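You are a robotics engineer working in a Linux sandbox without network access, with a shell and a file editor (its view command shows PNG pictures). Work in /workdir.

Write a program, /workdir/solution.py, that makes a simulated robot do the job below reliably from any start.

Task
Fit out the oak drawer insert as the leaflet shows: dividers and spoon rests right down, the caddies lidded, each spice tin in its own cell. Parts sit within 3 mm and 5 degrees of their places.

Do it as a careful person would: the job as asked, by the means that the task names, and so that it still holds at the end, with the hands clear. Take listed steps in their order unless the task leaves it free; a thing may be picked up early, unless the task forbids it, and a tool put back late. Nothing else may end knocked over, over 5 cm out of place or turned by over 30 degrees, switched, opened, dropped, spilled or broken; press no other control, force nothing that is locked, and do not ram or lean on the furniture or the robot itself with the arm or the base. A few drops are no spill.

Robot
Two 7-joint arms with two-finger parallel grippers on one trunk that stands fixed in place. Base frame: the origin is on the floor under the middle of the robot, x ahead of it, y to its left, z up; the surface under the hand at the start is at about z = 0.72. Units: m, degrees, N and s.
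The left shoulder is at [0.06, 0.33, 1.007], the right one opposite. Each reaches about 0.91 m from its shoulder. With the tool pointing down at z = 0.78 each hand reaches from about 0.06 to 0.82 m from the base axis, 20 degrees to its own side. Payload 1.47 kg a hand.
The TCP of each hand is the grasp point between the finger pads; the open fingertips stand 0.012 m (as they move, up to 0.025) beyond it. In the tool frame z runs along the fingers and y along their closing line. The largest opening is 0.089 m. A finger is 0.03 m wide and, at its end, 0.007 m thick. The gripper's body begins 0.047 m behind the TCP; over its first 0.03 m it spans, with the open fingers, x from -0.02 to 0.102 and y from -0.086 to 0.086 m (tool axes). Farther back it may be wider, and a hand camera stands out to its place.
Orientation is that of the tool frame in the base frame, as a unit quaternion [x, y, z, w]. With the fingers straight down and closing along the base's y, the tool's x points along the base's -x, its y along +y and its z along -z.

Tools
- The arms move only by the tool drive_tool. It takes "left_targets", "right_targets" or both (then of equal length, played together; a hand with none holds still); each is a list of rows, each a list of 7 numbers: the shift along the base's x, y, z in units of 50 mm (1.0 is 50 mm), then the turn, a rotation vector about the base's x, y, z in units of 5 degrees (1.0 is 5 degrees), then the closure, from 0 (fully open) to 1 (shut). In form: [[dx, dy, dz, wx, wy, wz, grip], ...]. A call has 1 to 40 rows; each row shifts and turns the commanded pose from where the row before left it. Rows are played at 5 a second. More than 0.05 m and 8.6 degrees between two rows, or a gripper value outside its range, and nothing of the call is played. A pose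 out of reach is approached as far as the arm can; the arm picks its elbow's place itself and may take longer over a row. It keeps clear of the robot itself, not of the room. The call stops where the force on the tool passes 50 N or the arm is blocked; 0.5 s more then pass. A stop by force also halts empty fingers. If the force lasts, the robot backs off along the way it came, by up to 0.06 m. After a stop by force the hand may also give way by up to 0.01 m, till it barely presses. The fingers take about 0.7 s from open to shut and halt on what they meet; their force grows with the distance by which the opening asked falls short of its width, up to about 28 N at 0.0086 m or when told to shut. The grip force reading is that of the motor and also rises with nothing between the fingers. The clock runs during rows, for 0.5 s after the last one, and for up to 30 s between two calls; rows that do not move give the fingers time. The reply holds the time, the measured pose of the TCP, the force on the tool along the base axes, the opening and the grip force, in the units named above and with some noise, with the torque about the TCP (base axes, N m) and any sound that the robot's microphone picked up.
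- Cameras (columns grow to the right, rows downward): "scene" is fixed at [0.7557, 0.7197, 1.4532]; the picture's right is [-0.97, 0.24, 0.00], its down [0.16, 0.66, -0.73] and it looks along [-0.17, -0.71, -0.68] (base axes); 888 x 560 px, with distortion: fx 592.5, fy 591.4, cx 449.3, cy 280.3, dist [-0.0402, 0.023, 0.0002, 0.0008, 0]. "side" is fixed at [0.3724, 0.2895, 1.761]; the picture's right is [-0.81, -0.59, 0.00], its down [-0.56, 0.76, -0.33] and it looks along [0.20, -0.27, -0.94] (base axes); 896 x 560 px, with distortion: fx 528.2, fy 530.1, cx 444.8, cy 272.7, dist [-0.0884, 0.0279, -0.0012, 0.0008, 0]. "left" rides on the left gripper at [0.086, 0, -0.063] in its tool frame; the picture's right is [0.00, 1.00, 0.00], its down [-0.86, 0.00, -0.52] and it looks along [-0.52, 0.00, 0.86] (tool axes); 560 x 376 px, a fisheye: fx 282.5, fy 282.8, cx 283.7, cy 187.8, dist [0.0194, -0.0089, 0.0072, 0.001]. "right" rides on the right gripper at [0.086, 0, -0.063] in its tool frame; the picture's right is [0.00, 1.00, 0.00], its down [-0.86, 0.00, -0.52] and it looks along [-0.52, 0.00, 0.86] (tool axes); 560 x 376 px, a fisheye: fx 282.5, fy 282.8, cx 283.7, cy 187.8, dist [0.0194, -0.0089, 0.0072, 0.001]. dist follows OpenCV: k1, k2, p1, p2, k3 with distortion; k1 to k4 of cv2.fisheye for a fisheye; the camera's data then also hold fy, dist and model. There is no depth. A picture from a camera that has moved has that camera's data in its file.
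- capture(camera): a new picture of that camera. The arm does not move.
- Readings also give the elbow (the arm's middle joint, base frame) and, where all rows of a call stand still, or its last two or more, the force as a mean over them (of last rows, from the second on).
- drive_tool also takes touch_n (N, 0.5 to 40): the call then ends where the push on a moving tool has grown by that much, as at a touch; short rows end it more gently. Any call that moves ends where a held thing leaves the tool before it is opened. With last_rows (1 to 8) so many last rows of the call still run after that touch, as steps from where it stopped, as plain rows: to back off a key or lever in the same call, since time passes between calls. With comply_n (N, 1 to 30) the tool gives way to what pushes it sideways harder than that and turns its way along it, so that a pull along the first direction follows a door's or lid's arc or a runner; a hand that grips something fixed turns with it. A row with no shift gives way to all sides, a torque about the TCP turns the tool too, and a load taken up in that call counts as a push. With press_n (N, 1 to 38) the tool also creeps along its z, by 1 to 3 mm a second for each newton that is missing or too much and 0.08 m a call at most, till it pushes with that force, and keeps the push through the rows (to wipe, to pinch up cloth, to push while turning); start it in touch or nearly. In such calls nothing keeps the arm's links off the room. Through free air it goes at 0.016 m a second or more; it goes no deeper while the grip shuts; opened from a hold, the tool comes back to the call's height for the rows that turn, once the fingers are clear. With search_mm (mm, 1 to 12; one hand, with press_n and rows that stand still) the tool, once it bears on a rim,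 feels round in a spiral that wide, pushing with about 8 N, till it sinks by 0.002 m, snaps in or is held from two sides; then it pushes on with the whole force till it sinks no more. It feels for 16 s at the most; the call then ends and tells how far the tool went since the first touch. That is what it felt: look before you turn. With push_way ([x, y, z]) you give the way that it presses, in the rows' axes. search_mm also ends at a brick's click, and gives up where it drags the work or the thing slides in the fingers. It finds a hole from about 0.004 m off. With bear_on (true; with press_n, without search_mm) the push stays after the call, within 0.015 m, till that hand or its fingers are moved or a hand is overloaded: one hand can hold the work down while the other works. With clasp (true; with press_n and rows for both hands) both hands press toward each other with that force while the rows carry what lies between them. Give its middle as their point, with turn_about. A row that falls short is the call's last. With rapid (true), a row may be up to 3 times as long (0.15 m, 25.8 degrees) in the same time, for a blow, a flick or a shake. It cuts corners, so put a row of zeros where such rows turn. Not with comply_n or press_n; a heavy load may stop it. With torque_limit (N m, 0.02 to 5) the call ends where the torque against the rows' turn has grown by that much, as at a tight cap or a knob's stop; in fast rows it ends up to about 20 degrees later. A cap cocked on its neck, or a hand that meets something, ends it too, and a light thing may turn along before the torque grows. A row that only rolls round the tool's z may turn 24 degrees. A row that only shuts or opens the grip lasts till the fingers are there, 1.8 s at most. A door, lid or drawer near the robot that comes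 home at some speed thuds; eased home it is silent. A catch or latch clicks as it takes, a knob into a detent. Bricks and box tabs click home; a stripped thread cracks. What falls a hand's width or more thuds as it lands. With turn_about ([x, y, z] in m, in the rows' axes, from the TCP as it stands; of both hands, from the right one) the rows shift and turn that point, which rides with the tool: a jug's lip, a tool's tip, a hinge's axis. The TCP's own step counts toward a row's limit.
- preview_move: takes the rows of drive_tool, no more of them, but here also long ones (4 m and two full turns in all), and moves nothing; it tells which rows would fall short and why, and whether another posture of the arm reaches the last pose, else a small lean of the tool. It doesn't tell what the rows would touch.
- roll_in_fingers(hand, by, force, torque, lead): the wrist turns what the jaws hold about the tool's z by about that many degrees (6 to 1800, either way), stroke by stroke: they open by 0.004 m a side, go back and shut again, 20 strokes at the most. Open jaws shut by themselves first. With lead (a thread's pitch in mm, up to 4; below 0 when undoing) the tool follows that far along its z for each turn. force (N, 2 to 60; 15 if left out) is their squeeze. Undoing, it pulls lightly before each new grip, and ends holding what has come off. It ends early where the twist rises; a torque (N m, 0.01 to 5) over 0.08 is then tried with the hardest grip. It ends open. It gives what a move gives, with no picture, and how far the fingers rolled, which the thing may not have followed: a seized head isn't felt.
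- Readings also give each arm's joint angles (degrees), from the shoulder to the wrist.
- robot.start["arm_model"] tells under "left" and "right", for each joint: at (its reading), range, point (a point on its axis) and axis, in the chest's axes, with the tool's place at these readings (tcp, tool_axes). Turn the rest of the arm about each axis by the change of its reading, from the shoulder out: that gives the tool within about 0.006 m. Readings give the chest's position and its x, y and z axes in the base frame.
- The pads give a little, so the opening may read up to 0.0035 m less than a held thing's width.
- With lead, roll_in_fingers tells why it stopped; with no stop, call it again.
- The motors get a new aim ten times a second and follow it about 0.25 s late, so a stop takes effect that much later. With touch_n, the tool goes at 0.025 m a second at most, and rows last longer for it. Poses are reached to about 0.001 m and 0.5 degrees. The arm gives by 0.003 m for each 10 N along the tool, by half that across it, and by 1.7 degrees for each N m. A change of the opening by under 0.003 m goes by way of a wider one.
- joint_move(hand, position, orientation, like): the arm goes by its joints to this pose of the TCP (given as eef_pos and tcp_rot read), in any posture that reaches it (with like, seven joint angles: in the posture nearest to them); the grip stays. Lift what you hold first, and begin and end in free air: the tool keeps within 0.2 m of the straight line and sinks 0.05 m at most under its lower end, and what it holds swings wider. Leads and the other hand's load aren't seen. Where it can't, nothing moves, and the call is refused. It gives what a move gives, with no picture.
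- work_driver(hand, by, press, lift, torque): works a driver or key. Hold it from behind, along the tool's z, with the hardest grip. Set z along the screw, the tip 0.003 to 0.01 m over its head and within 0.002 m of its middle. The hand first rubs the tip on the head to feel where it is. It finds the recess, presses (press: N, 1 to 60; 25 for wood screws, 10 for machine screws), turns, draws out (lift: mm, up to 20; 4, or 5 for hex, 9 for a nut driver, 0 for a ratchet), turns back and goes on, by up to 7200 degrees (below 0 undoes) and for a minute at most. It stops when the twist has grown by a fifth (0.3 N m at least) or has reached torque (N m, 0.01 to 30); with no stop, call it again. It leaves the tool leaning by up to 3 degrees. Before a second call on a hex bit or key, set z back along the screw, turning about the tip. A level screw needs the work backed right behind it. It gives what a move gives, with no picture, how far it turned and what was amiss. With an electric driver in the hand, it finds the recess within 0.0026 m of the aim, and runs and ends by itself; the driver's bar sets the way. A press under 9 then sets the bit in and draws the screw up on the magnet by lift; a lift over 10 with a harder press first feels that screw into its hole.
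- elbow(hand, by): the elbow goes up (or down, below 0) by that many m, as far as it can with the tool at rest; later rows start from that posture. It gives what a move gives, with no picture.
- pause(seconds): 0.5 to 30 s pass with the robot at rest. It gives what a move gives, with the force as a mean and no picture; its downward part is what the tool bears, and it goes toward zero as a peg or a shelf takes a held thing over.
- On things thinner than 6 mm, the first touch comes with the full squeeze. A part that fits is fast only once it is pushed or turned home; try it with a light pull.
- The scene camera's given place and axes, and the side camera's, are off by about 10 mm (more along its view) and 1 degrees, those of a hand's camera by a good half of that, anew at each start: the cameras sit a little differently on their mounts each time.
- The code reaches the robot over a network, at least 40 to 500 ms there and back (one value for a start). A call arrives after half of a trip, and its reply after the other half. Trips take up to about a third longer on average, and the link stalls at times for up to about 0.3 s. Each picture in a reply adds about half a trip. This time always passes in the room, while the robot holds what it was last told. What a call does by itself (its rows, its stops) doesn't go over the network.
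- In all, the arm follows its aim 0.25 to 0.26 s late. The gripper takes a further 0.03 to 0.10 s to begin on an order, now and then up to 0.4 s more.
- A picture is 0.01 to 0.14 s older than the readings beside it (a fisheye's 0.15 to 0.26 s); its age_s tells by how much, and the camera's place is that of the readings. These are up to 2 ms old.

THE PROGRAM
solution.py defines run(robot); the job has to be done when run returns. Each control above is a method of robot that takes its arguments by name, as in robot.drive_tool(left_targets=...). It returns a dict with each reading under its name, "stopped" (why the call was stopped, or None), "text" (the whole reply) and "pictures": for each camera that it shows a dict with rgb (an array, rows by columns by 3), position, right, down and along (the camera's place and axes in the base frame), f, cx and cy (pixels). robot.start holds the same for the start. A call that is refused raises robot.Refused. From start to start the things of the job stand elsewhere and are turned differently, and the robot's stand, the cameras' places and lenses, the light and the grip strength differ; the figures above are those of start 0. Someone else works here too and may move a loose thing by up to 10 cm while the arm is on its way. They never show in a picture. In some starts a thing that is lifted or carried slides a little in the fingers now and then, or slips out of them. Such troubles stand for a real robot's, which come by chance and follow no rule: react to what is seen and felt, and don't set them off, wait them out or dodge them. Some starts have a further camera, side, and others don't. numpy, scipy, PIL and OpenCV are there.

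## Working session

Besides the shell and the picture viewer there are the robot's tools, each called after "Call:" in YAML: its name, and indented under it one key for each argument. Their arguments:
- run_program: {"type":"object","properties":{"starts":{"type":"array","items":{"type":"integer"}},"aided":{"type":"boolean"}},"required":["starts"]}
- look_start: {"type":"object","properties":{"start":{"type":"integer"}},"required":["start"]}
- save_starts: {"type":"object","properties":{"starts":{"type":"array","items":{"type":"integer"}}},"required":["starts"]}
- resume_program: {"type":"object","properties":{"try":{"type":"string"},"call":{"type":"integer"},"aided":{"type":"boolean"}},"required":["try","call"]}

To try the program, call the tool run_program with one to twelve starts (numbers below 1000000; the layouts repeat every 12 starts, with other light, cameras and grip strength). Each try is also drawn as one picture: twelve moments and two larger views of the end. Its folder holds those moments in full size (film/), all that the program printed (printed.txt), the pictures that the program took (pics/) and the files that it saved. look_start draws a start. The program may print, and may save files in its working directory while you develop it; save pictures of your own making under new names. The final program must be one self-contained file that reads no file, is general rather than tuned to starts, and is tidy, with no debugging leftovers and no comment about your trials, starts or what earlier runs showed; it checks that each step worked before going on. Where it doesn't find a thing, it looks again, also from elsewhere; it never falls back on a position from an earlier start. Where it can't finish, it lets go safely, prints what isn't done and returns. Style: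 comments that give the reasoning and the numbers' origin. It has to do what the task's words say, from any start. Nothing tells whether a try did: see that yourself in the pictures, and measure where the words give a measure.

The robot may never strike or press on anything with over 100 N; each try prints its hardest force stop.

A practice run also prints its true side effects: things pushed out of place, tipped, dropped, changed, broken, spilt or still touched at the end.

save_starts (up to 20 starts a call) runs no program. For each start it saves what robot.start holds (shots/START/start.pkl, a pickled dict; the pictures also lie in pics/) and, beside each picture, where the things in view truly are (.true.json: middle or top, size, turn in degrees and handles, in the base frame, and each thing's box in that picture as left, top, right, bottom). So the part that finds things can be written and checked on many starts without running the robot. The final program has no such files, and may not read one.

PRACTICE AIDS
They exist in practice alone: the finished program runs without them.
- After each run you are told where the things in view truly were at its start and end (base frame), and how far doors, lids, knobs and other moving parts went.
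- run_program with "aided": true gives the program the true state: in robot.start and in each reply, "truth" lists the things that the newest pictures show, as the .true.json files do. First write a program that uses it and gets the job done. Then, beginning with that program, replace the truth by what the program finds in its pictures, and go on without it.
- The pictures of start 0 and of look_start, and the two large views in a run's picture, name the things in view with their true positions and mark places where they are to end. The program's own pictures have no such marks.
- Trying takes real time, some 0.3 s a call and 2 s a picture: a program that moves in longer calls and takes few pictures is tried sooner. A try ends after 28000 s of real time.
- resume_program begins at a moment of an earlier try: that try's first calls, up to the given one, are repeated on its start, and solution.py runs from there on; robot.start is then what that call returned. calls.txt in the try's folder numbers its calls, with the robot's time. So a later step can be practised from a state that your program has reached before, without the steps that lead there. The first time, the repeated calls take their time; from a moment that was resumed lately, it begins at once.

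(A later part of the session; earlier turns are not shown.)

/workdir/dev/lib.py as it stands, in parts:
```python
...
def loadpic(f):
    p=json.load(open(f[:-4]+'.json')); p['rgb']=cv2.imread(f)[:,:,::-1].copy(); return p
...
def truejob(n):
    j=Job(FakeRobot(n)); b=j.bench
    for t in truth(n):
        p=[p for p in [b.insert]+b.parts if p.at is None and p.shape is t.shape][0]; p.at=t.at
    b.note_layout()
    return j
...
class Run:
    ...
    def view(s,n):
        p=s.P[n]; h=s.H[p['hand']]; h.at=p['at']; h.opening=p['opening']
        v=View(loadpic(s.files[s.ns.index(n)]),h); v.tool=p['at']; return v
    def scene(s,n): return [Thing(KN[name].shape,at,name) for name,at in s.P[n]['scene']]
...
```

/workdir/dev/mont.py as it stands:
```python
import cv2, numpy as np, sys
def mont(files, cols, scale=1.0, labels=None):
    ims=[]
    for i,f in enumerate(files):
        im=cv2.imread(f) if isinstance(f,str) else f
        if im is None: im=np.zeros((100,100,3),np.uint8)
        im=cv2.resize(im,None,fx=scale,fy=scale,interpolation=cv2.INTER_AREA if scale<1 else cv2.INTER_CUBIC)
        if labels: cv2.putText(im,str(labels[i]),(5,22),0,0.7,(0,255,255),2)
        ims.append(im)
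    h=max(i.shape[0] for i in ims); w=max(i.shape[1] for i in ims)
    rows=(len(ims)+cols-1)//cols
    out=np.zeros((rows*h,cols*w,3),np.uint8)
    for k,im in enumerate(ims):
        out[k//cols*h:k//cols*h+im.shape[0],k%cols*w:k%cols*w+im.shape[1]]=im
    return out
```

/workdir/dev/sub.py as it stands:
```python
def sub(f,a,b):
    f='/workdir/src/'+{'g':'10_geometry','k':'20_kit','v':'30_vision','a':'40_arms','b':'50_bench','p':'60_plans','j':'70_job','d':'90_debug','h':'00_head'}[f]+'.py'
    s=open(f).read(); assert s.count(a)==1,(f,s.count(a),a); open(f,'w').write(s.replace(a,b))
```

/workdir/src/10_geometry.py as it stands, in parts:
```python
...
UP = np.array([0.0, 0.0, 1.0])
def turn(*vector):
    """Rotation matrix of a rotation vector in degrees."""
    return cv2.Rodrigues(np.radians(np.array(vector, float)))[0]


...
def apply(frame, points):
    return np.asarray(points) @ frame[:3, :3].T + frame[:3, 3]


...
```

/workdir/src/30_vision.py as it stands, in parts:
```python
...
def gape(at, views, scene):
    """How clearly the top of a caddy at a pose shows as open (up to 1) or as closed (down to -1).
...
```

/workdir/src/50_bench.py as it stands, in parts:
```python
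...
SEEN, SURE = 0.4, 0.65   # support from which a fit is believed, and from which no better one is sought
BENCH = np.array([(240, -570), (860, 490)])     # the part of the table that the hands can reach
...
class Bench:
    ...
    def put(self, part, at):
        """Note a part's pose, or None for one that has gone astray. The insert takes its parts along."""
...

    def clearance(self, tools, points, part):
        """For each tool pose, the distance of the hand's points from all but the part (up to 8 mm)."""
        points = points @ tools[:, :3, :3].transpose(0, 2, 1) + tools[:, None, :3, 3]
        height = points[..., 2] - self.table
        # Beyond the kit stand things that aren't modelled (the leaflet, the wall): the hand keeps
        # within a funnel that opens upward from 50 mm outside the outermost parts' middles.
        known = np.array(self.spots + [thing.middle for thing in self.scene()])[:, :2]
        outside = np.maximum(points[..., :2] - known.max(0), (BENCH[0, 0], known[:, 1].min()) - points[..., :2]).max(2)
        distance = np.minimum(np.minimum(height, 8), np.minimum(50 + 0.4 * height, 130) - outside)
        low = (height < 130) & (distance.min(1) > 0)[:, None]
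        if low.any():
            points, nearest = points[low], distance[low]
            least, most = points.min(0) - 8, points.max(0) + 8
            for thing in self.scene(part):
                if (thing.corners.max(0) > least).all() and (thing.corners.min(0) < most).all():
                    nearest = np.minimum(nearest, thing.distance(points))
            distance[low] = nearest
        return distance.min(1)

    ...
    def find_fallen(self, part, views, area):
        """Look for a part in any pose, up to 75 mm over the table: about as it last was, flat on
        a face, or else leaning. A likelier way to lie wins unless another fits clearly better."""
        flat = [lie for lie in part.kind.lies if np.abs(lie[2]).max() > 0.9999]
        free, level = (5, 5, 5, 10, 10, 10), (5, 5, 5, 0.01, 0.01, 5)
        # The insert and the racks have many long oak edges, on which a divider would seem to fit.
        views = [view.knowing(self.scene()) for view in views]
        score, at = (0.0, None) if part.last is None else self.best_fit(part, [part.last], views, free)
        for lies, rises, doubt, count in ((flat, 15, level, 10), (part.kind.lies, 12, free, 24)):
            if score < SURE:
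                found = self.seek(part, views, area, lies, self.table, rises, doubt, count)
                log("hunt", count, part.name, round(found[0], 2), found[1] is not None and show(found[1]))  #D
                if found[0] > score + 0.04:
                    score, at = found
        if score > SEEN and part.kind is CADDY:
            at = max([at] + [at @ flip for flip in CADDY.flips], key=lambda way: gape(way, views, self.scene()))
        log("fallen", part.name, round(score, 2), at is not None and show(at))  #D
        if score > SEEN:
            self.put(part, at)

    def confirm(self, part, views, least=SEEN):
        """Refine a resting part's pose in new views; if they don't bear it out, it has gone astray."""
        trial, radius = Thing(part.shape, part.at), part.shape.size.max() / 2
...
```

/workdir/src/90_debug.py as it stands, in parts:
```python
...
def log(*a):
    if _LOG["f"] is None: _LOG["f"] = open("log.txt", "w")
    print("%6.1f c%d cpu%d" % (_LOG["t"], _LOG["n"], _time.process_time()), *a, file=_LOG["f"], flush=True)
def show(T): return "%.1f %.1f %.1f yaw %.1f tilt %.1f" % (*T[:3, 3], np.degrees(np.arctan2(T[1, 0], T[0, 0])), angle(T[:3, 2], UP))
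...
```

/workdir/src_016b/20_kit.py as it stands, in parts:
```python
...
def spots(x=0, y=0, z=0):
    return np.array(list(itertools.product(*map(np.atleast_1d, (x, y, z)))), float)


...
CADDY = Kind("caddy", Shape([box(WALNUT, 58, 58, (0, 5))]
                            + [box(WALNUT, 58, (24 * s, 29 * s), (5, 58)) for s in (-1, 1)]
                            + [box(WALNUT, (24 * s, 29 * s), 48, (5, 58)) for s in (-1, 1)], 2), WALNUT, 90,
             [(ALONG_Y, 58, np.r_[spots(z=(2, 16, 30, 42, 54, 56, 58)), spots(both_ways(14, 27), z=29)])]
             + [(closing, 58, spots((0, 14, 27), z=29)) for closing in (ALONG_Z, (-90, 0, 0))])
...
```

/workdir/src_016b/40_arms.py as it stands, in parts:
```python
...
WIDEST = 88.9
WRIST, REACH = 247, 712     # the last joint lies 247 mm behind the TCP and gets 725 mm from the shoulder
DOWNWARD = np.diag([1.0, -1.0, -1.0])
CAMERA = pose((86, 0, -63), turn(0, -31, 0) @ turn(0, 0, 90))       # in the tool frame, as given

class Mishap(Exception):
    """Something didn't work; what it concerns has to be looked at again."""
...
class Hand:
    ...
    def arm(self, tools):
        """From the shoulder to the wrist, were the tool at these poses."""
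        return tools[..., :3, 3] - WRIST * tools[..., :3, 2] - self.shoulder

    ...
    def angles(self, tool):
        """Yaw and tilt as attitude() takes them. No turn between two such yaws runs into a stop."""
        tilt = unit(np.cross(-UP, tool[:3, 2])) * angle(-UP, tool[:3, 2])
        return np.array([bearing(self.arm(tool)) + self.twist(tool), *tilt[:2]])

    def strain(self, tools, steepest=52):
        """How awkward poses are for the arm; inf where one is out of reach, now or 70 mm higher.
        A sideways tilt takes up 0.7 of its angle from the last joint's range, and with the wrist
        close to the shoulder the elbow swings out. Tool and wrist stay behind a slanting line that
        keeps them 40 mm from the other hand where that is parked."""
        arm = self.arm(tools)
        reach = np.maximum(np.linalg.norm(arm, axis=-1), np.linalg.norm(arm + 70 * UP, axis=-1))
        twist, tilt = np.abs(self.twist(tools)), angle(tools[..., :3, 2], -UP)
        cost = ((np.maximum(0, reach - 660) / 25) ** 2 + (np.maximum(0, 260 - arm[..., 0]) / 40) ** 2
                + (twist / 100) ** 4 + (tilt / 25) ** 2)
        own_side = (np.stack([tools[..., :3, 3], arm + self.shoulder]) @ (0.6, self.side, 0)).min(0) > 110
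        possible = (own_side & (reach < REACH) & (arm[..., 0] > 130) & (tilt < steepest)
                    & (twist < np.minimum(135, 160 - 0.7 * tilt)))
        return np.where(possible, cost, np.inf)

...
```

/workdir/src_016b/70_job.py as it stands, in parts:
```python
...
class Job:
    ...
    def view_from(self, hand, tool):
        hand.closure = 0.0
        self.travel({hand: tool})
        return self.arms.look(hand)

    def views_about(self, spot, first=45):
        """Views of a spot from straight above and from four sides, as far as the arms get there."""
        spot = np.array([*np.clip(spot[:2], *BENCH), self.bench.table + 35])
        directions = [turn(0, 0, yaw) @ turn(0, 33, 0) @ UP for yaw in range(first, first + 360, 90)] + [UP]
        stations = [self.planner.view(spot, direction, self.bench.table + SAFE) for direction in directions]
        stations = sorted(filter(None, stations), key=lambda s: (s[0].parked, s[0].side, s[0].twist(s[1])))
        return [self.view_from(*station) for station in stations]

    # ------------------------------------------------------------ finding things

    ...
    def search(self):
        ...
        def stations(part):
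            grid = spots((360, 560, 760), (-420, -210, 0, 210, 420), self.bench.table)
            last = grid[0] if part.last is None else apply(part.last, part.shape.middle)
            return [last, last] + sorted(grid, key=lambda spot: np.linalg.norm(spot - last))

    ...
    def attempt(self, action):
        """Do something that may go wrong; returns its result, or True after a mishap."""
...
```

```bash
cd /workdir/dev; cat > el2.py <<'E'
from lib import *
j=truejob(5)
for spot in ((360,-210),(360,-420),(360,0),(300,-210),(300,-420),(300,0)):
  for yaw in list(range(0,360,45))+[None]:
    d=UP if yaw is None else turn(0,0,yaw)@turn(0,33,0)@UP
    s=j.planner.view(np.array([*spot,755.]),d,840)
    print(spot,yaw,s and (s[0].name,s[1][:3,3].round(),s[0].angles(s[1]).round(),s[0].arm(s[1]).round(),round(np.linalg.norm(s[0].arm(s[1]))),s[0].strain(s[1]).round(1)))
E
python3 el2.py | sed 's/array//g'; grep -h elbow ../runs/018_start65/calls.txt | head -3; sed -n '725,730p' ../runs/018_start65/calls.txt | cut -c1-300
```

```text
(360, -210) 0 ('right', ([ 400., -210.,  892.]), ([-0.,  0.,  2.]), ([348., 120., 132.]), 391, 0.0)
(360, -210) 45 ('right', ([ 388., -182.,  892.]), ([45., -1.,  1.]), ([334., 154., 132.]), 391, 0.0)
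(360, -210) 90 ('right', ([ 360., -170.,  892.]), ([90., -2., -0.]), ([300., 168., 132.]), 369, 0.1)
(360, -210) 135 ('right', ([ 332., -182.,  892.]), ([135.,  -1.,  -1.]), ([266., 154., 132.]), 334, 1.2)
(360, -210) 180 ('right', ([ 291., -250.,  881.]), ([114.,  31., -22.]), ([143., -43.,  70.]), 165, 13.7)
(360, -210) 225 None
(360, -210) 270 ('right', ([ 349., -251.,  891.]), ([-77.,   3.,  -8.]), ([256.,  67., 129.]), 295, 0.8)
(360, -210) 315 ('right', ([ 388., -238.,  892.]), ([-45.,   1.,   1.]), ([334.,  86., 132.]), 369, 0.1)
(360, -210) None ('right', ([ 349., -250.,  892.]), ([75., 30., -8.]), ([256., -43.,  96.]), 277, 2.1)
(360, -420) 0 ('right', ([ 400., -420.,  892.]), ([0., 0., 2.]), ([348., -90., 132.]), 383, 0.0)
(360, -420) 45 ('right', ([ 388., -392.,  892.]), ([45., -1.,  1.]), ([334., -56., 132.]), 364, 0.1)
(360, -420) 90 ('right', ([ 349., -379.,  891.]), ([77., -3., -8.]), ([256., -37., 129.]), 289, 0.6)
(360, -420) 135 ('right', ([ 304., -405.,  886.]), ([ 96.,   8., -22.]), ([ 152., -111.,  105.]), 216, 11.2)
(360, -420) 180 None
(360, -420) 225 ('right', ([ 323., -441.,  891.]), ([-122.,   -3.,   -7.]), ([231., -97., 129.]), 282, 1.6)
(360, -420) 270 None
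(360, -420) 315 ('right', ([ 397., -441.,  891.]), ([-58.,  -3.,   7.]), ([369., -97., 129.]), 402, 0.1)
(360, -420) None ('right', ([ 349., -380.,  892.]), ([-75., -30.,  -8.]), ([256.,  73.,  96.]), 283, 2.2)
(360, 0) 0 ('right', ([400.,  -0., 892.]), ([0., 0., 2.]), ([348., 330., 132.]), 498, 0.0)
(360, 0) 45 ('right', ([388.,  28., 892.]), ([45., -1.,  1.]), ([334., 364., 132.]), 512, 0.0)
(360, 0) 90 ('right', ([360.,  40., 892.]), ([90., -2., -0.]), ([300., 378., 132.]), 501, 0.0)
(360, 0) 135 ('right', ([332.,  28., 892.]), ([135.,  -1.,  -1.]), ([266., 364., 132.]), 470, 0.4)
(360, 0) 180 ('right', ([319., -11., 891.]), ([167.,   8.,  -3.]), ([247., 286., 129.]), 399, 2.2)
(360, 0) 225 ('left', ([332., -28., 892.]), ([-135.,    1.,   -1.]), ([ 266., -364.,  132.]), 470, 0.4)
(360, 0) 270 ('left', ([360., -40., 892.]), ([-90.,   2.,   0.]), ([ 300., -378.,  132.]), 501, 0.0)
(360, 0) 315 ('left', ([388., -28., 892.]), ([-45.,   1.,   1.]), ([ 334., -364.,  132.]), 512, 0.0)
(360, 0) None ('left', ([349.,  40., 892.]), ([-75., -30.,  -8.]), ([ 256., -167.,   96.]), 321, 1.6)
(300, -210) 0 ('right', ([ 340., -210.,  892.]), ([0., 0., 2.]), ([288., 120., 132.]), 339, 0.0)
(300, -210) 45 ('right', ([ 328., -182.,  892.]), ([45., -1.,  1.]), ([274., 154., 132.]), 341, 0.0)
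(300, -210) 90 ('right', ([ 300., -170.,  892.]), ([90., -2., -0.]), ([240., 168., 132.]), 322, 0.3)
(300, -210) 135 ('right', ([ 279., -173.,  891.]), ([148.,  -7.,   3.]), ([233., 189., 129.]), 326, 2.0)
(300, -210) 180 None
(300, -210) 225 None
(300, -210) 270 ('right', ([ 300., -250.,  892.]), ([-90.,   2.,   0.]), ([240.,  72., 132.]), 283, 1.5)
(300, -210) 315 ('right', ([ 328., -238.,  892.]), ([-45.,   1.,   1.]), ([274.,  86., 132.]), 316, 0.2)
(300, -210) None ('right', ([ 300., -251.,  892.]), ([90., 31., -0.]), ([240., -48.,  96.]), 263, 2.8)
(300, -420) 0 ('right', ([ 340., -420.,  892.]), ([-0.,  0.,  2.]), ([288., -90., 132.]), 330, 0.0)
(300, -420) 45 ('right', ([ 328., -392.,  892.]), ([45., -1.,  1.]), ([274., -56., 132.]), 309, 0.1)
(300, -420) 90 ('right', ([ 300., -380.,  892.]), ([90., -2., -0.]), ([240., -42., 132.]), 277, 1.2)
(300, -420) 135 None
(300, -420) 180 None
(300, -420) 225 ('right', ([ 272., -448.,  892.]), ([-135.,    1.,   -1.]), ([ 206., -124.,  132.]), 274, 3.0)
(300, -420) 270 None
(300, -420) 315 ('right', ([ 337., -441.,  891.]), ([-58.,  -3.,   7.]), ([309., -97., 129.]), 348, 0.1)
(300, -420) None ('right', ([ 300., -379.,  892.]), ([-90., -31.,  -0.]), ([240.,  78.,  96.]), 270, 3.2)
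(300, 0) 0 ('right', ([340.,  -0., 892.]), ([0., 0., 2.]), ([288., 330., 132.]), 458, 0.1)
(300, 0) 45 ('right', ([328.,  28., 892.]), ([45., -1.,  1.]), ([274., 364., 132.]), 475, 0.0)
(300, 0) 90 ('right', ([311.,  41., 891.]), ([103.,  -3.,   8.]), ([284., 383., 129.]), 494, 0.2)
(300, 0) 135 ('right', ([272.,  28., 892.]), ([135.,  -1.,  -1.]), ([206., 364., 132.]), 439, 2.2)
(300, 0) 180 ('right', ([259., -11., 891.]), ([167.,   8.,  -3.]), ([187., 286., 129.]), 365, 4.9)
(300, 0) 225 ('left', ([272., -28., 892.]), ([-135.,    1.,   -1.]), ([ 206., -364.,  132.]), 439, 2.2)
(300, 0) 270 ('left', ([311., -41., 891.]), ([-103.,    3.,    8.]), ([ 284., -383.,  129.]), 494, 0.2)
(300, 0) 315 ('left', ([328., -28., 892.]), ([-45.,   1.,   1.]), ([ 274., -364.,  132.]), 475, 0.0)
(300, 0) None ('left', ([311.,  40., 892.]), ([-105.,  -30.,    8.]), ([ 284., -167.,   96.]), 343, 1.8)
1 1.2 s elbow
3 6.3 s elbow
25 35.2 s elbow
725 1260.2 s drive_tool
726 1260.4 s capture
727 1261.5 s elbow
728 1263.8 s drive_tool
729 1265.3 s elbow
730 1270.2 s drive_tool
```

```bash
cd /workdir; ./lg 018 59 'step 4' 140 'step 7' | grep -v 'confirm insert' | head -70; grep truth runs/018_start59/log.txt | grep 'rest' | cut -c1-100 | head -20
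```

```text
c363 ==== step 4 spoon rest
c363 accept spoon rest [239.18 24.22] [-140.1 193.7 -6.2]
c363 plan spoon rest 6.4 19.5 {'left': ([33. 0. 0.] [ 0. -0. 45.])}
c368 confirm spoon rest 0.81 [0.21 -0.65 -0.03 -0 0 -0.01]
c383 hand fit 0.52 0.7 [ 0.4 -0. 0.4 0. 0.5 0. ]
c392 lowered True 3.85 [1.06 0.08 3.81 -0.13 -0.06 -0.14] [[-0.5 -0.1 0.4]]
c393 lowered True -0.15 [0.24 -0.24 -0.19 0.1 -0.04 -0.03] [[-0.2 0.3 0.7]]
c398 measure spoon rest 0.6 [-0.03 -0.09 -0 0 -0 -0.04]
c398 accept spoon rest [0.09 0.04] [-0. -0.1 -0. ]
c398 ==== step 5 spoon rest
c398 accept spoon rest [288. 8.08] [112.9 264.9 -5.8]
c398 plan spoon rest 6.1 19.5 {'left': ([17. 0. 0.] [ 0. -0. 45.])}
c405 confirm spoon rest 0.8 [-0 0.28 -0.15 0 0 -0.07]
c414 DROP spoon rest 0.92
c423 hand fit 0.07 1.7 [-1.2 0. -1.1 0. -0.2 0. ]
c431 hand fit 0.07 16.5 [-0.9 0. 16.1 -0. 0.7 0. ]
c439 hand fit 0.08 16.6 [-0.3 0. 15.9 -0. 1.3 0. ]
c447 hand fit 0.07 16.9 [ 0.1 0. 16.7 0. 0.5 -0. ]
c449 MISHAP the spoon rest doesn't go down
c454 search spoon rest [493. 62. 815.]
c475 hunt 10 spoon rest 0.61 562.1 95.2 761.5 yaw 161.3 tilt 90
c475 hunt 24 spoon rest 0.6 562.2 95.2 761.7 yaw 145.3 tilt 90.2
c475 fallen spoon rest 0.61 562.1 95.2 761.5 yaw 161.3 tilt 90
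c475 ==== step 5 spoon rest
c475 accept spoon rest [ 29.49 114.75] [ 6.6 1.5 35.4]
c475 plan spoon rest 20.6 50 {'right': ([ 7. 3. -30.] [ 13. -12. 25.])}
c481 confirm spoon rest 0.62 [-1.14 0.24 -0.02 -0 -0 0.18]
c491 take over left [-120. -35. -20.] 58.8 [ 0. 15. 34.]
c510 ==== step 5 spoon rest
c510 accept spoon rest [240.46 0. ] [-233.7 -56.2 -6. ]
c510 plan spoon rest 6 19.5 {'right': ([9. 0. 0.] [ 0. -0. 51.])}
c517 confirm spoon rest 0.81 [-0.92 1.67 -0.08 0 0 1.14]
c523 MISHAP the spoon rest has left the fingers
c526 search spoon rest [335. 3. 813.]
c548 hunt 10 spoon rest 0.66 327.9 2.2 729.7 yaw -173.3 tilt 90
c548 fallen spoon rest 0.66 327.9 2.2 729.7 yaw -173.3 tilt 90
c548 ==== step 6 spoon rest
c548 accept spoon rest [173. 104.97] [-170.4 -53. 3.6]
c548 plan spoon rest 16.3 58.8 {'left': ([-83. -15. -2.] [ 0. 23. 13.])}
c552 confirm spoon rest 0.68 [-0.09 -0.2 0.05 -0 0 -0.47]
c559 take over right [-20. 35. -20.] 19.5 [ 0. -0. 51.]
c577 ==== step 6 spoon rest
c577 accept spoon rest [142.17 0. ] [-128.1 -61.4 -6. ]
c577 plan spoon rest 6 19.5 {'right': ([9. 0. 0.] [ 0. -0. 51.])}
c582 confirm spoon rest 0.84 [-0.95 -0.56 -0.1 -0 -0 -0.06]
c596 hand fit 0.37 1.3 [-0.6 -0. 1.1 0. -0.1 -0. ]
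c602 lowered True -0.05 [-0.5 0.21 -0.11 0.31 0.04 -0.22] [[ 0.  -0.1 -0.1]]
c607 measure spoon rest 0.59 [-1.38 0.26 0 -0 0 -0.07]
c607 accept spoon rest [1.41 0.07] [-1.3 0.5 0. ]
c607 ==== step 5 spoon rest
c607 accept spoon rest [359.8 31.05] [246.3 262.2 -6.4]
c607 plan spoon rest 6.9 19.5 {'left': ([-22. -3. -7.] [ 2. 0. 45.])}
c614 confirm spoon rest 0.83 [-0.26 -0.12 -0.01 0 0 -0.29]
c629 hand fit 0.49 1 [ 0.4 0. 0.6 0. 0.7 -0. ]
c634 lowered True -0.08 [0.63 -0.21 -0.17 -0.13 0.13 -0.13] [[-0.3 0.3 0.5]]
c639 measure spoon rest 0.69 [0.37 0.07 -0 0 -0 -0.42]
c639 accept spoon rest [0.37 0.42] [ 0.4 0. -0. ]
c639 ==== inspect 4
c659 measure spoon rest 0.51 [0.36 -0.03 -0.1 0.21 -0.56 0.09]
c659 accept spoon rest [0.25 0.6 ] [ 0.3 -0.2 -0.1]
c659 measure spoon rest 0.56 [0.73 0.4 -0.23 0.53 -0.28 -0.02]
c659 accept spoon rest [1.03 0.75] [ 1.2 0.3 -0.2]
c659 measure spoon rest 0.59 [-0.53 0.47 -0.28 -0.13 0.55 -0.1]
c659 accept spoon rest [1.87 0.59] [-1.8 1. -0.3]
c659 ==== step 7 caddy
  14.6 c8 cpu0   truth spoon rest (0.454, 0.272, 0.745) 33.0 0
  14.6 c8 cpu0   truth spoon rest (0.625, 0.372, 0.745) 17.0 0
  14.6 c8 cpu0   truth spoon rest (0.757, 0.39, 0.745) -22.0 0
 699.1 c379 cpu140   truth spoon rest (0.623, 0.104, 0.823) 10.0 0
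 703.9 c382 cpu140   truth spoon rest (0.623, 0.103, 0.823) 10.0 0
 732.3 c398 cpu140   truth spoon rest (0.624, 0.103, 0.751) 9.0 0
 766.0 c419 cpu142   truth spoon rest (0.554, 0.103, 0.787) -4.0 41
 771.0 c422 cpu142   truth spoon rest (0.554, 0.103, 0.787) -3.0 40
 776.9 c427 cpu142   truth spoon rest (0.555, 0.102, 0.788) -2.0 37
 780.2 c430 cpu142   truth spoon rest (0.555, 0.1, 0.788) -2.0 37
 785.3 c435 cpu143   truth spoon rest (0.554, 0.1, 0.787) -1.0 37
 788.0 c438 cpu143   truth spoon rest (0.554, 0.101, 0.787) -1.0 37
 793.1 c443 cpu143   truth spoon rest (0.553, 0.101, 0.787) 0.0 37
 820.6 c460 cpu144   truth spoon rest (0.559, 0.12, 0.761) -84.0 90
 968.3 c517 cpu176   truth spoon rest (0.334, 0.001, 0.745) 10.0 0
 991.4 c531 cpu176   truth spoon rest (0.325, 0.027, 0.73) 7.0 90
1098.7 c582 cpu185   truth spoon rest (0.371, 0.0, 0.745) -171.0 0
1114.5 c592 cpu186   truth spoon rest (0.489, 0.082, 0.821) -170.0 0
1143.0 c607 cpu186   truth spoon rest (0.487, 0.082, 0.751) -171.0 0
1176.2 c625 cpu187   truth spoon rest (0.552, 0.097, 0.821) 9.0 0
```

```bash
cd /workdir; ./lg 018 55 'step 2' 140 'step 4' | grep -v 'confirm insert' | head -70; grep truth runs/018_start55/log.txt | grep 'cross' | cut -c1-100 | head -30
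```

```text
c187 ==== step 2 cross divider
c187 accept cross divider [367.94 8.06] [ -0.4 367.9 -7.1]
c187 plan cross divider 6.4 8 {'left': ([ 0. 0. -8.] [-2. 0. 47.])}
c191 confirm cross divider 0.87 [-0.03 -0.01 0.06 0 0 -0.05]
c199 DROP cross divider 0.85
c208 hand fit 0.5 22.6 [-1.1 -0. 21.3 0. 0.7 -0. ]
c211 lowered True 43.27 [-0.12 -0.1 42.99 0.02 -0.16 0.2] [[-0.1 0.  0.2]]
c212 lowered True 43.27 [-0.02 -1 42.99 0.02 -0.16 0.2] [[0.4 0.5 0.4]]
c219 hand fit 0.47 1.3 [0.6 0. 0.4 0. 0.4 0. ]
c222 lowered True 42.7 [0.71 -0.47 42.32 0.11 -0.22 0.12] [[0.  0.2 0.7]]
c223 lowered True 43.01 [0.85 -0.18 42.43 0.11 -0.34 0.12] [[ 0.3 0.2 -0.4]]
c230 hand fit 0.51 0.4 [-0.1 0. -0.3 0. 0. 0. ]
c235 lowered True 42.68 [-0.42 -2.02 42.23 0.45 -0.3 0.24] [[ 0.4 -0.2 -0.5]]
c236 lowered True 42.82 [-0.13 -1.12 42.61 0.39 0.05 -0.34] [[ 0.1 -0.4 1.4]]
c243 hand fit 0.48 1.5 [ 0.9 -0. -0.5 0. 0.4 0. ]
c255 lowered True 42.89 [0.74 -1.54 42.38 -0.03 -0.28 0.3] [[ 0.7 -1.8 -0.5]]
c256 lowered True 42.46 [0.47 -2.03 42.36 0.01 -0.06 -0.16] [[1.3 0.  1.2]]
c263 hand fit 0.49 0.9 [-0.1 -0. 0.1 0. 0.4 0. ]
c267 lowered True 42.46 [-0.15 -0.35 42.22 -0.12 0.15 -0.16] [[1.1 0.6 0.3]]
c268 lowered True 42.26 [-0.02 -0.66 42.23 -0.12 0.03 -0.16] [[-0.6 0.  0.7]]
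c275 hand fit 0.51 0.6 [ 0.1 -0. 0.4 0. -0.1 0. ]
c279 lowered True 42.81 [0.46 0.43 42.61 -0.12 -0.09 -0.13] [[-0.2 -0.2 0.1]]
c280 lowered True 42.51 [1.16 -0.57 42.31 -0.12 -0.09 -0.13] [[-0.5 0.4 0.5]]
c287 hand fit 0.5 0.7 [-0. -0. -0.5 0. 0.1 0. ]
c294 lowered True 43.26 [0.33 -0.13 43.22 0.09 0 0.18] [[-0.2 0.1 0.6]]
c295 lowered True 43.26 [0.43 -0.33 43.22 0.09 0 0.18] [[0.5 0.1 0.2]]
c302 hand fit 0.5 1 [ 0.3 -0. 0.5 0. 0.2 0. ]
c314 lowered True 42.79 [-2.02 -0.73 42.4 -0.24 0.25 0.04] [[-2.9 0.  1.6]]
c315 lowered True 42.7 [-2.26 -0.82 42.09 -0.24 0.37 0.16] [[-3.3 0.5 1.9]]
c316 MISHAP the cross divider doesn't go down
c323 ==== step 2 cross divider
c323 accept cross divider [291.35 81.89] [-222.1 188.2 -11.5]
c323 plan cross divider 7.7 8 {'right': ([90. 0. -0.] [ 0. -0. 47.])}
c330 confirm cross divider 0.87 [-2.87 -0.43 0.01 -0 -0 -0.2]
c343 hand fit 0.75 2.3 [ 2. 0. -0.3 -0. -0.2 0. ]
c346 lowered True 0.72 [0.4 -0.16 0.41 0.04 0.17 -0.02] [[ 0.6 -0.8 -0.3]]
c351 measure cross divider 0.86 [0.02 -0.48 0 0 -0 -0.12]
c351 accept cross divider [0.48 0.12] [ 0.1 -0.5 0. ]
c351 ==== step 3 cross divider
c351 accept cross divider [342.54 8.06] [ -6.7 342.4 -7. ]
c351 plan cross divider 6.1 8 {'left': ([ 0. -0. 0.] [ 0. -0. 47.])}
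c357 confirm cross divider 0.88 [-0.27 0.06 0.01 -0 0 -0.03]
c371 hand fit 0.73 1.6 [ 1. 0. -0.3 -0. 0.5 -0. ]
c374 lowered True 41.2 [-0.08 -0.47 40.8 0 -0.23 -0.25] [[-0.4 -0.1 0.3]]
c375 lowered True 39.71 [-0.8 -0.39 38.89 -0.01 -0.46 -0.01] [[-0.2 0.1 -0.4]]
c376 lowered False 0.86 [-0.63 -0.13 -0.19 0.17 0.56 -0.01] [[-4.5 2.9 5.1]]
c381 measure cross divider 0.81 [0.52 -0.41 -0 -0 -0 -0]
c381 accept cross divider [0.66 0. ] [ 0.6 -0.3 -0. ]
c381 ==== inspect 3
c405 measure cross divider 0.92 [0.55 -0.25 0.19 -0.08 0.01 0.02]
c405 accept cross divider [1.26 0.09] [ 1.1 -0.5 0.2]
c405 measure cross divider 0.88 [0.52 0.26 0.31 0.28 -0.08 0.1]
c405 accept cross divider [0.68 0.3 ] [ 0.6 -0.1 0.3]
c405 ==== step 4 spoon rest
  15.1 c8 cpu0   truth cross divider (0.615, 0.29, 0.747) 0.0 0
  15.1 c8 cpu0   truth cross divider (0.615, 0.246, 0.747) 0.0 0
 379.7 c204 cpu90   truth cross divider (0.566, -0.115, 0.798) -8.0 11
 397.9 c215 cpu91   truth cross divider (0.565, -0.113, 0.816) -8.0 10
 413.1 c226 cpu91   truth cross divider (0.565, -0.112, 0.817) -8.0 10
 416.3 c229 cpu91   truth cross divider (0.565, -0.112, 0.817) -8.0 9
 430.8 c239 cpu92   truth cross divider (0.564, -0.114, 0.817) -8.0 9
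 456.4 c259 cpu92   truth cross divider (0.564, -0.116, 0.817) -8.0 9
 459.6 c262 cpu92   truth cross divider (0.564, -0.115, 0.817) -8.0 8
 473.4 c271 cpu92   truth cross divider (0.564, -0.115, 0.816) -8.0 9
 490.1 c283 cpu93   truth cross divider (0.563, -0.115, 0.817) -8.0 8
 510.0 c298 cpu93   truth cross divider (0.564, -0.114, 0.818) -8.0 7
 513.2 c301 cpu93   truth cross divider (0.565, -0.114, 0.817) -8.0 7
 569.3 c330 cpu94   truth cross divider (0.367, 0.1, 0.742) 90.0 0
 587.1 c339 cpu94   truth cross divider (0.565, -0.119, 0.819) -8.0 0
 614.6 c351 cpu95   truth cross divider (0.565, -0.118, 0.754) -8.0 0
 646.5 c367 cpu96   truth cross divider (0.575, -0.049, 0.818) -8.0 1
 676.8 c381 cpu96   truth cross divider (0.574, -0.05, 0.754) -8.0 0
 911.8 c485 cpu130   truth cross divider (0.564, -0.118, 0.754) -8.0 0
```

```bash
cd /workdir/dev; cat > te.py <<'E'
from lib import *
ims=[]
for s in range(12):
    f=glob.glob(f'/workdir/shots/{s}/pics/*scene.png')[0]; p=loadpic(f)
    R=np.array([p['right'],p['down'],p['along']]); C=np.array(p['position'])*1e3
    X,Y=np.meshgrid(np.arange(1000,50,-3.),np.arange(-700,800,3.))
    P=(np.dstack([X,Y,X*0+720])-C)@R.T
    px=np.dstack([P[...,0]/P[...,2]*p['f']+p['cx'],P[...,1]/P[...,2]*p['f']+p['cy']]).astype(np.float32)
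    im=cv2.remap(p['rgb'][:,:,::-1],px,None,cv2.INTER_LINEAR)
    for x in (200,300,860): cv2.line(im,(int((1000-x)/3),0),(int((1000-x)/3),499),(0,255,0),1)
    for y in (-570,490): cv2.line(im,(0,int((y+700)/3)),(316,int((y+700)/3)),(0,255,0),1)
    ims.append(im)
cv2.imwrite('/workdir/view/a.png',np.vstack([np.hstack(ims[:6]),np.hstack(ims[6:])]))
E
python3 te.py
```

```text
(no output)
```

View /workdir/view/a.png

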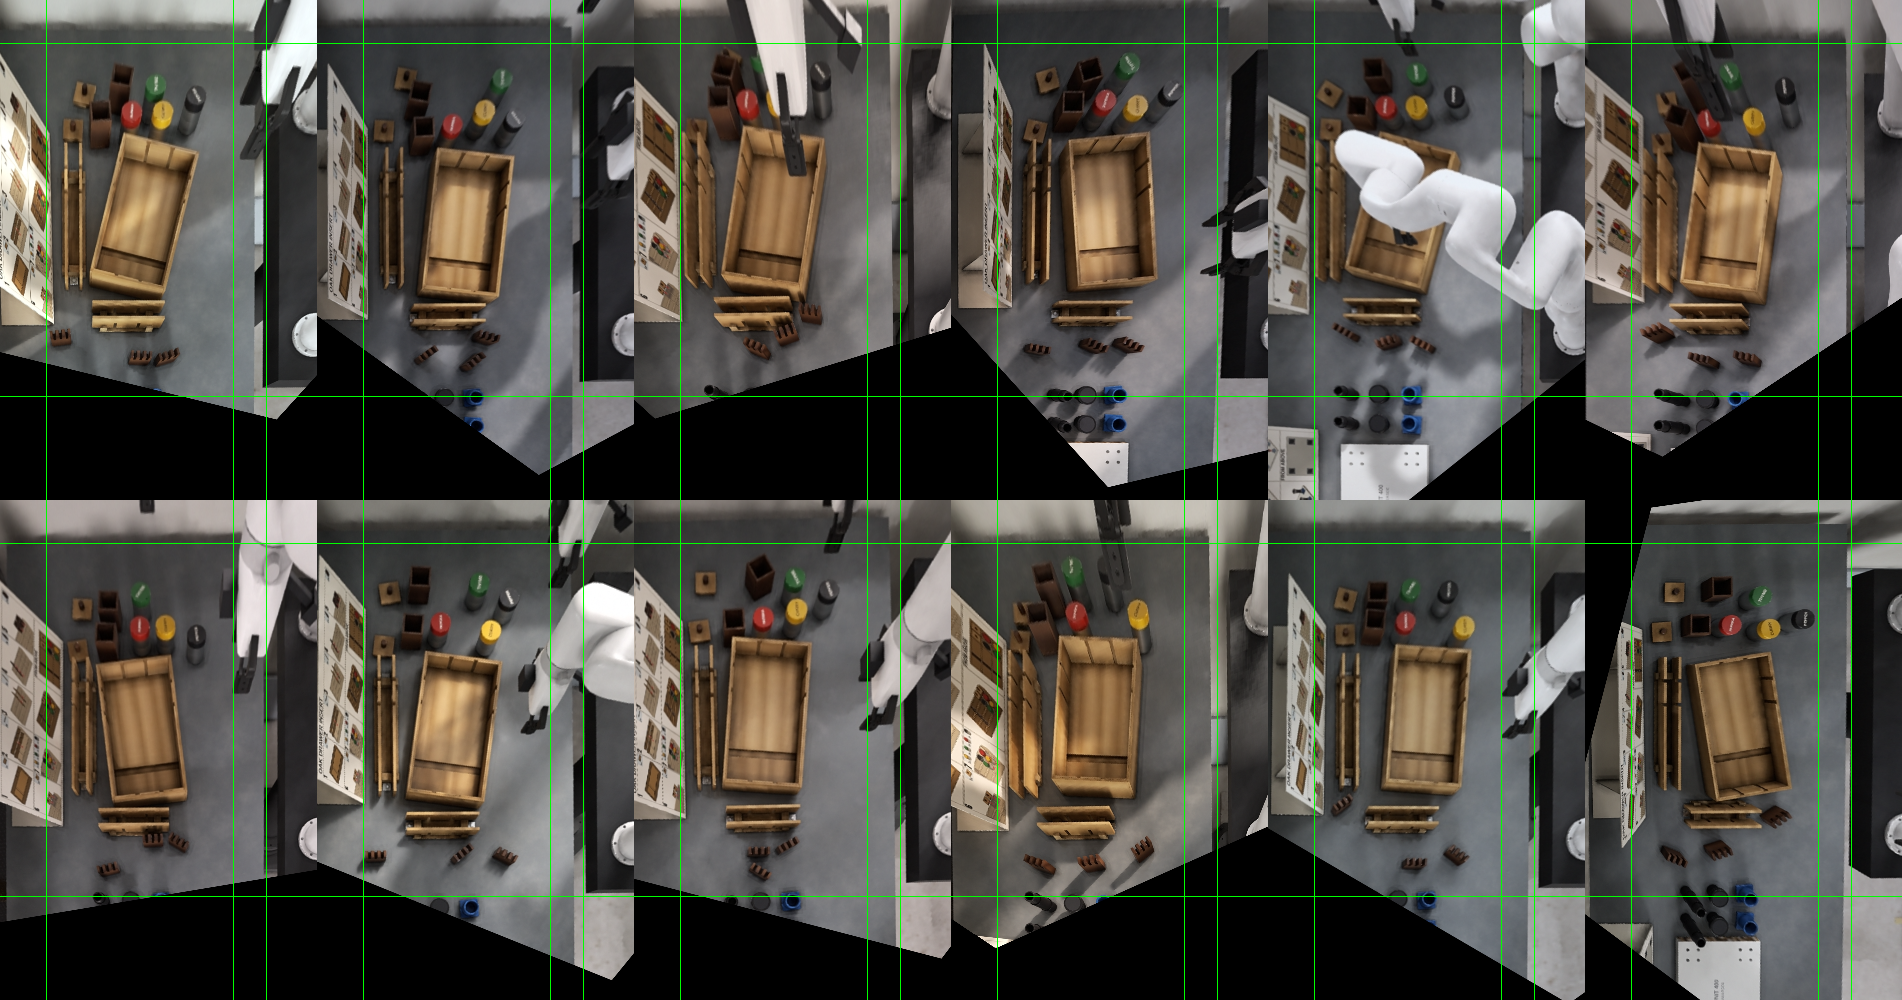

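```bash
cd /workdir/dev; grep -h ' fallen ' ../runs/01[78]*/log.txt | awk '{for(i=5;i<=NF;i++) if($i ~ /^[0-9.]+$/){ if($i>0.25) print $5,$i; break}}' | sort | awk '{a[$1]=a[$1]" "$2} END{for(k in a) print k,a[k]}'
cat > e2.py <<'E'
from sub import sub
sub('a','''WRIST, REACH = 247, 712     # the last joint lies 247 mm behind the TCP and gets 725 mm from the shoulder
''','''WRIST, REACH = 247, 712     # the last joint lies 247 mm behind the TCP and gets 725 mm from the shoulder
FOLDED = 230                # with the wrist any nearer to the shoulder, the forearm swings out to the wall
''')
sub('a','''        possible = (own_side & (reach < REACH) & (arm[..., 0] > 130) & (tilt < steepest)
                    & (twist < np.minimum(135, 160 - 0.7 * tilt)))''','''        possible = (own_side & (reach < REACH) & (np.linalg.norm(arm, axis=-1) > FOLDED) & (arm[..., 0] > 130)
                    & (tilt < steepest) & (twist < np.minimum(135, 160 - 0.7 * tilt)))''')
sub('b','''    def clearance(self, tools, points, part):''','''    def outside(self, points):
        """How far points lie beyond the outermost parts' middles. Out there stand things that
        aren't modelled: the leaflet, the wall, and other people's work."""
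        known = np.array(self.spots + [thing.middle for thing in self.scene()])[:, :2]
        return np.maximum(points[..., :2] - known.max(0), (BENCH[0, 0], known[:, 1].min()) - points[..., :2]).max(-1)

    def clearance(self, tools, points, part):''')
sub('b','''        # Beyond the kit stand things that aren't modelled (the leaflet, the wall): the hand keeps
        # within a funnel that opens upward from 50 mm outside the outermost parts' middles.
        known = np.array(self.spots + [thing.middle for thing in self.scene()])[:, :2]
        outside = np.maximum(points[..., :2] - known.max(0), (BENCH[0, 0], known[:, 1].min()) - points[..., :2]).max(2)
        distance = np.minimum(np.minimum(height, 8), np.minimum(50 + 0.4 * height, 130) - outside)
''','''        # The hand keeps within a funnel that opens upward from 50 mm outside the kit.
        distance = np.minimum(np.minimum(height, 8), np.minimum(50 + 0.4 * height, 130) - self.outside(points))
''')
sub('b','''        if score > SEEN and part.kind is CADDY:
            at = max([at] + [at @ flip for flip in CADDY.flips], key=lambda way: gape(way, views, self.scene()))
        log("fallen", part.name, round(score, 2), at is not None and show(at))  #D
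        if score > SEEN:
            self.put(part, at)
''','''        log("fallen", part.name, round(score, 2), at is not None and show(at))  #D
        # Outside the kit, other things may look a little like a part: a fit has to be better there.
        if score > SEEN and (score > (SEEN + SURE) / 2 or self.outside(apply(at, part.shape.middle)) < 50):
            ways = [at @ flip for flip in CADDY.flips if part.kind is CADDY]
            self.put(part, max([at] + ways, key=lambda way: gape(way, views, self.scene())) if ways else at)
''')
sub('j','''        return [self.view_from(*station) for station in stations]

''','''        views = []
        for station in stations:
            self.attempt(lambda: views.append(self.view_from(*station)))
        return views

''')
sub('j','''spots((360, 560, 760), (-420, -210, 0, 210, 420), self.bench.table)''','''spots((330, 550, 760), (-430, -220, 0, 200, 390), self.bench.table)''')
E
python3 e2.py; cd ..; grep -n "views_about" src/70_job.py
```

```text
curry  0.63 0.65 0.66 0.66 0.72
cross  0.58 0.63 0.74 0.74 0.75 0.75 0.75 0.76 0.76 0.76 0.76 0.76 0.77 0.77 0.77 0.78 0.78 0.78 0.79 0.79 0.79 0.8 0.8 0.8 0.8 0.8 0.81 0.81 0.81 0.81 0.81 0.82 0.82 0.82 0.82 0.82 0.83 0.85 0.88 0.89
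thyme  0.55 0.58 0.6 0.64 0.67 0.75
lid  0.57 0.66 0.67 0.67 0.67 0.68 0.69 0.7 0.71 0.72 0.73 0.73 0.75
long  0.65 0.68 0.71 0.76 0.79 0.8 0.81 0.83 0.83
caddy  0.69 0.72 0.74 0.75 0.78 0.79 0.81 0.82 0.82 0.83
spoon  0.36 0.5 0.52 0.6 0.61 0.64 0.65 0.66 0.69 0.71 0.72 0.73 0.74 0.74 0.76
pepper  0.34 0.34 0.34 0.34 0.34 0.35 0.35 0.35 0.35 0.35 0.36 0.36 0.36 0.36 0.37 0.38 0.38 0.38 0.38 0.39 0.4 0.4 0.4 0.41 0.41 0.41 0.41 0.42 0.43 0.44 0.45 0.5 0.59 0.65 0.68 0.68 0.71 0.73 0.77
paprika  0.37 0.53 0.55 0.59 0.66 0.75 0.78
59:    def views_about(self, spot, first=45):
127:            self.bench.take_in(part, self.views_about(spot, 45 * len(self.searched[part])), spot)
468:        views = self.views_about(middle)
```

```bash
cd /workdir/dev; python3 - <<'E'
from sub import sub
sub('j','''            self.attempt(lambda: views.append(self.view_from(*station)))
        return views
''','''            self.attempt(lambda: views.append(self.view_from(*station)))
        if not views:
            raise Mishap("the arms can't get a view")
        return views
''')
E
cd ..; ./lg 018 62 'DROP pepper' 130 'step 12' | head -40; grep truth runs/018_start62/log.txt | grep pepper | cut -c1-100;  ./lg 018 55 'step 12' 130 | grep -v 'hunt\|confirm insert' | head -50; grep truth runs/018_start55/log.txt | grep paprika | cut -c1-100
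```

```text
  14.0 c8 cpu0   truth pepper tin (0.418, -0.333, 0.751) -53.0 0
1235.8 c695 cpu154   truth pepper tin (0.536, -0.079, 0.854) -58.0 1
1256.7 c705 cpu155   truth pepper tin (0.536, -0.078, 0.763) -58.0 0
c881 ==== step 12 paprika tin
c881 accept paprika tin [145.89 0.02] [124.6 74.9 -11.9]
c881 plan paprika tin 8.8 56 {'right': ([28. -0. 0.] [ 0. 0. 71.])}
c887 confirm paprika tin 0.78 [4.01 4.26 0.19 0 -0 -4.81]
c887 plan paprika tin 8.7 56 {'right': ([23. -0. 0.] [ 0. 0. 71.])}
c892 confirm paprika tin 0.78 [-0.03 0.28 0.25 -0 -0 -0.11]
c901 MISHAP the paprika tin has left the fingers
c904 search paprika tin [ 619. -281. 851.]
c919 fallen paprika tin 0.78 642.5 -299.6 719.9 yaw 12.3 tilt 0
c919 ==== step 12 paprika tin
c919 accept paprika tin [169.24 0.02] [134.2 102.3 -12. ]
c919 plan paprika tin 8.8 56 {'right': ([27. -0. -0.] [ 0. 0. 71.])}
c924 confirm paprika tin 0.8 [0.01 -0.08 0.27 0 0 0.02]
c932 MISHAP the paprika tin has left the fingers
c935 search paprika tin [ 644. -300. 826.]
c950 fallen paprika tin 0.66 652.5 -331.1 747.8 yaw 113.3 tilt 90
c950 ==== step 12 paprika tin
c950 accept paprika tin [232.58 90.02] [163.9 116.5 15.8]
c950 plan paprika tin 17.1 62 {'right': ([28. 3. -6.] [12. 2. 31.])}
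c955 confirm paprika tin 0.68 [0.18 -0.02 -0.12 0 0 -1.08]
c962 take over left [-120. -27. 48.] 56 [-2. -0. 67.]
c981 ==== step 11 pepper tin
c981 accept pepper tin [249.08 0. ] [ -49.7 -243.8 -12. ]
c981 plan pepper tin 8.7 56 {'right': ([22. -0. 0.] [-0. 0. 71.])}
c989 confirm pepper tin 0.81 [0.71 -0.14 -0.13 -0 0 0.52]
c998 hand fit 0.66 0.9 [-0.7 -0. -0.1 0. -0.6 -0. ]
c1001 lowered True 0.31 [-0.17 0.1 0.06 -0.25 -0.28 0.21] [[-0.2 0.3 0.3]]
c1006 measure pepper tin 0.64 [-0.18 -0.49 0 -0 -0 -0.1]
c1006 accept pepper tin [0.52 0. ] [ 0.5 -0.1 0. ]
c1006 ==== step 12 paprika tin
c1006 accept paprika tin [314.57 0.04] [-223.3 -221.3 -11.9]
c1006 plan paprika tin 9.3 56 {'right': ([37. -0. -0.] [-6. -6. 71.])}
c1011 confirm paprika tin 0.79 [-0.41 -0.18 0.09 0 0 -0.48]
c1017 MISHAP the paprika tin has left the fingers
c1020 search paprika tin [456. -14. 855.]
c1040 fallen paprika tin 0 456.5 -14.3 823.9 yaw -8.5 tilt 0.4
c1040 search paprika tin [456. -14. 855.]
c1061 fallen paprika tin 0 456.5 -14.3 823.9 yaw -8.5 tilt 0.4
c1061 search paprika tin [360. 0. 720.]
c1082 fallen paprika tin 0.05 263.3 -127.2 748.3 yaw -1.6 tilt 90
c1082 search paprika tin [560. 0. 720.]
c1102 fallen paprika tin 0.15 672.3 87.3 845 yaw 50.1 tilt 140.5
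c1102 search paprika tin [ 360. -210. 720.]
c1117 fallen paprika tin 0.09 217.8 -311.9 751 yaw -19.8 tilt 90.7
c1117 confirm curry tin 0.71 [-0.81 -0.73 0.01 -0 -0 -0.54]
c1117 search paprika tin [ 560. -210. 720.]
c1137 fallen paprika tin 0.15 672.3 -115.4 841.4 yaw 123.3 tilt 136.8
c1137 confirm curry tin 0.75 [-0.11 -0.2 -0.28 -0 0 -0.3]
c1137 search paprika tin [360. 210. 720.]
c1151 fallen paprika tin 0.05 266.7 81.9 750.4 yaw 178.6 tilt 90
  15.1 c8 cpu0   truth paprika tin (0.619, -0.284, 0.751) -89.0 0
1374.7 c713 cpu149   truth paprika tin (0.616, -0.286, 0.751) -89.0 0
1425.0 c739 cpu156   truth paprika tin (0.618, -0.282, 0.751) -88.0 0
1536.2 c799 cpu162   truth paprika tin (0.62, -0.282, 0.751) -88.0 0
1797.8 c907 cpu210   truth paprika tin (0.642, -0.299, 0.751) -83.0 0
1861.0 c938 cpu221   truth paprika tin (0.667, -0.358, 0.748) -145.0 89
1999.8 c989 cpu243   truth paprika tin (0.371, 0.099, 0.751) 163.0 0
2074.0 c1024 cpu250   truth paprika tin (0.103, 0.328, 0.031) 160.0 180
```

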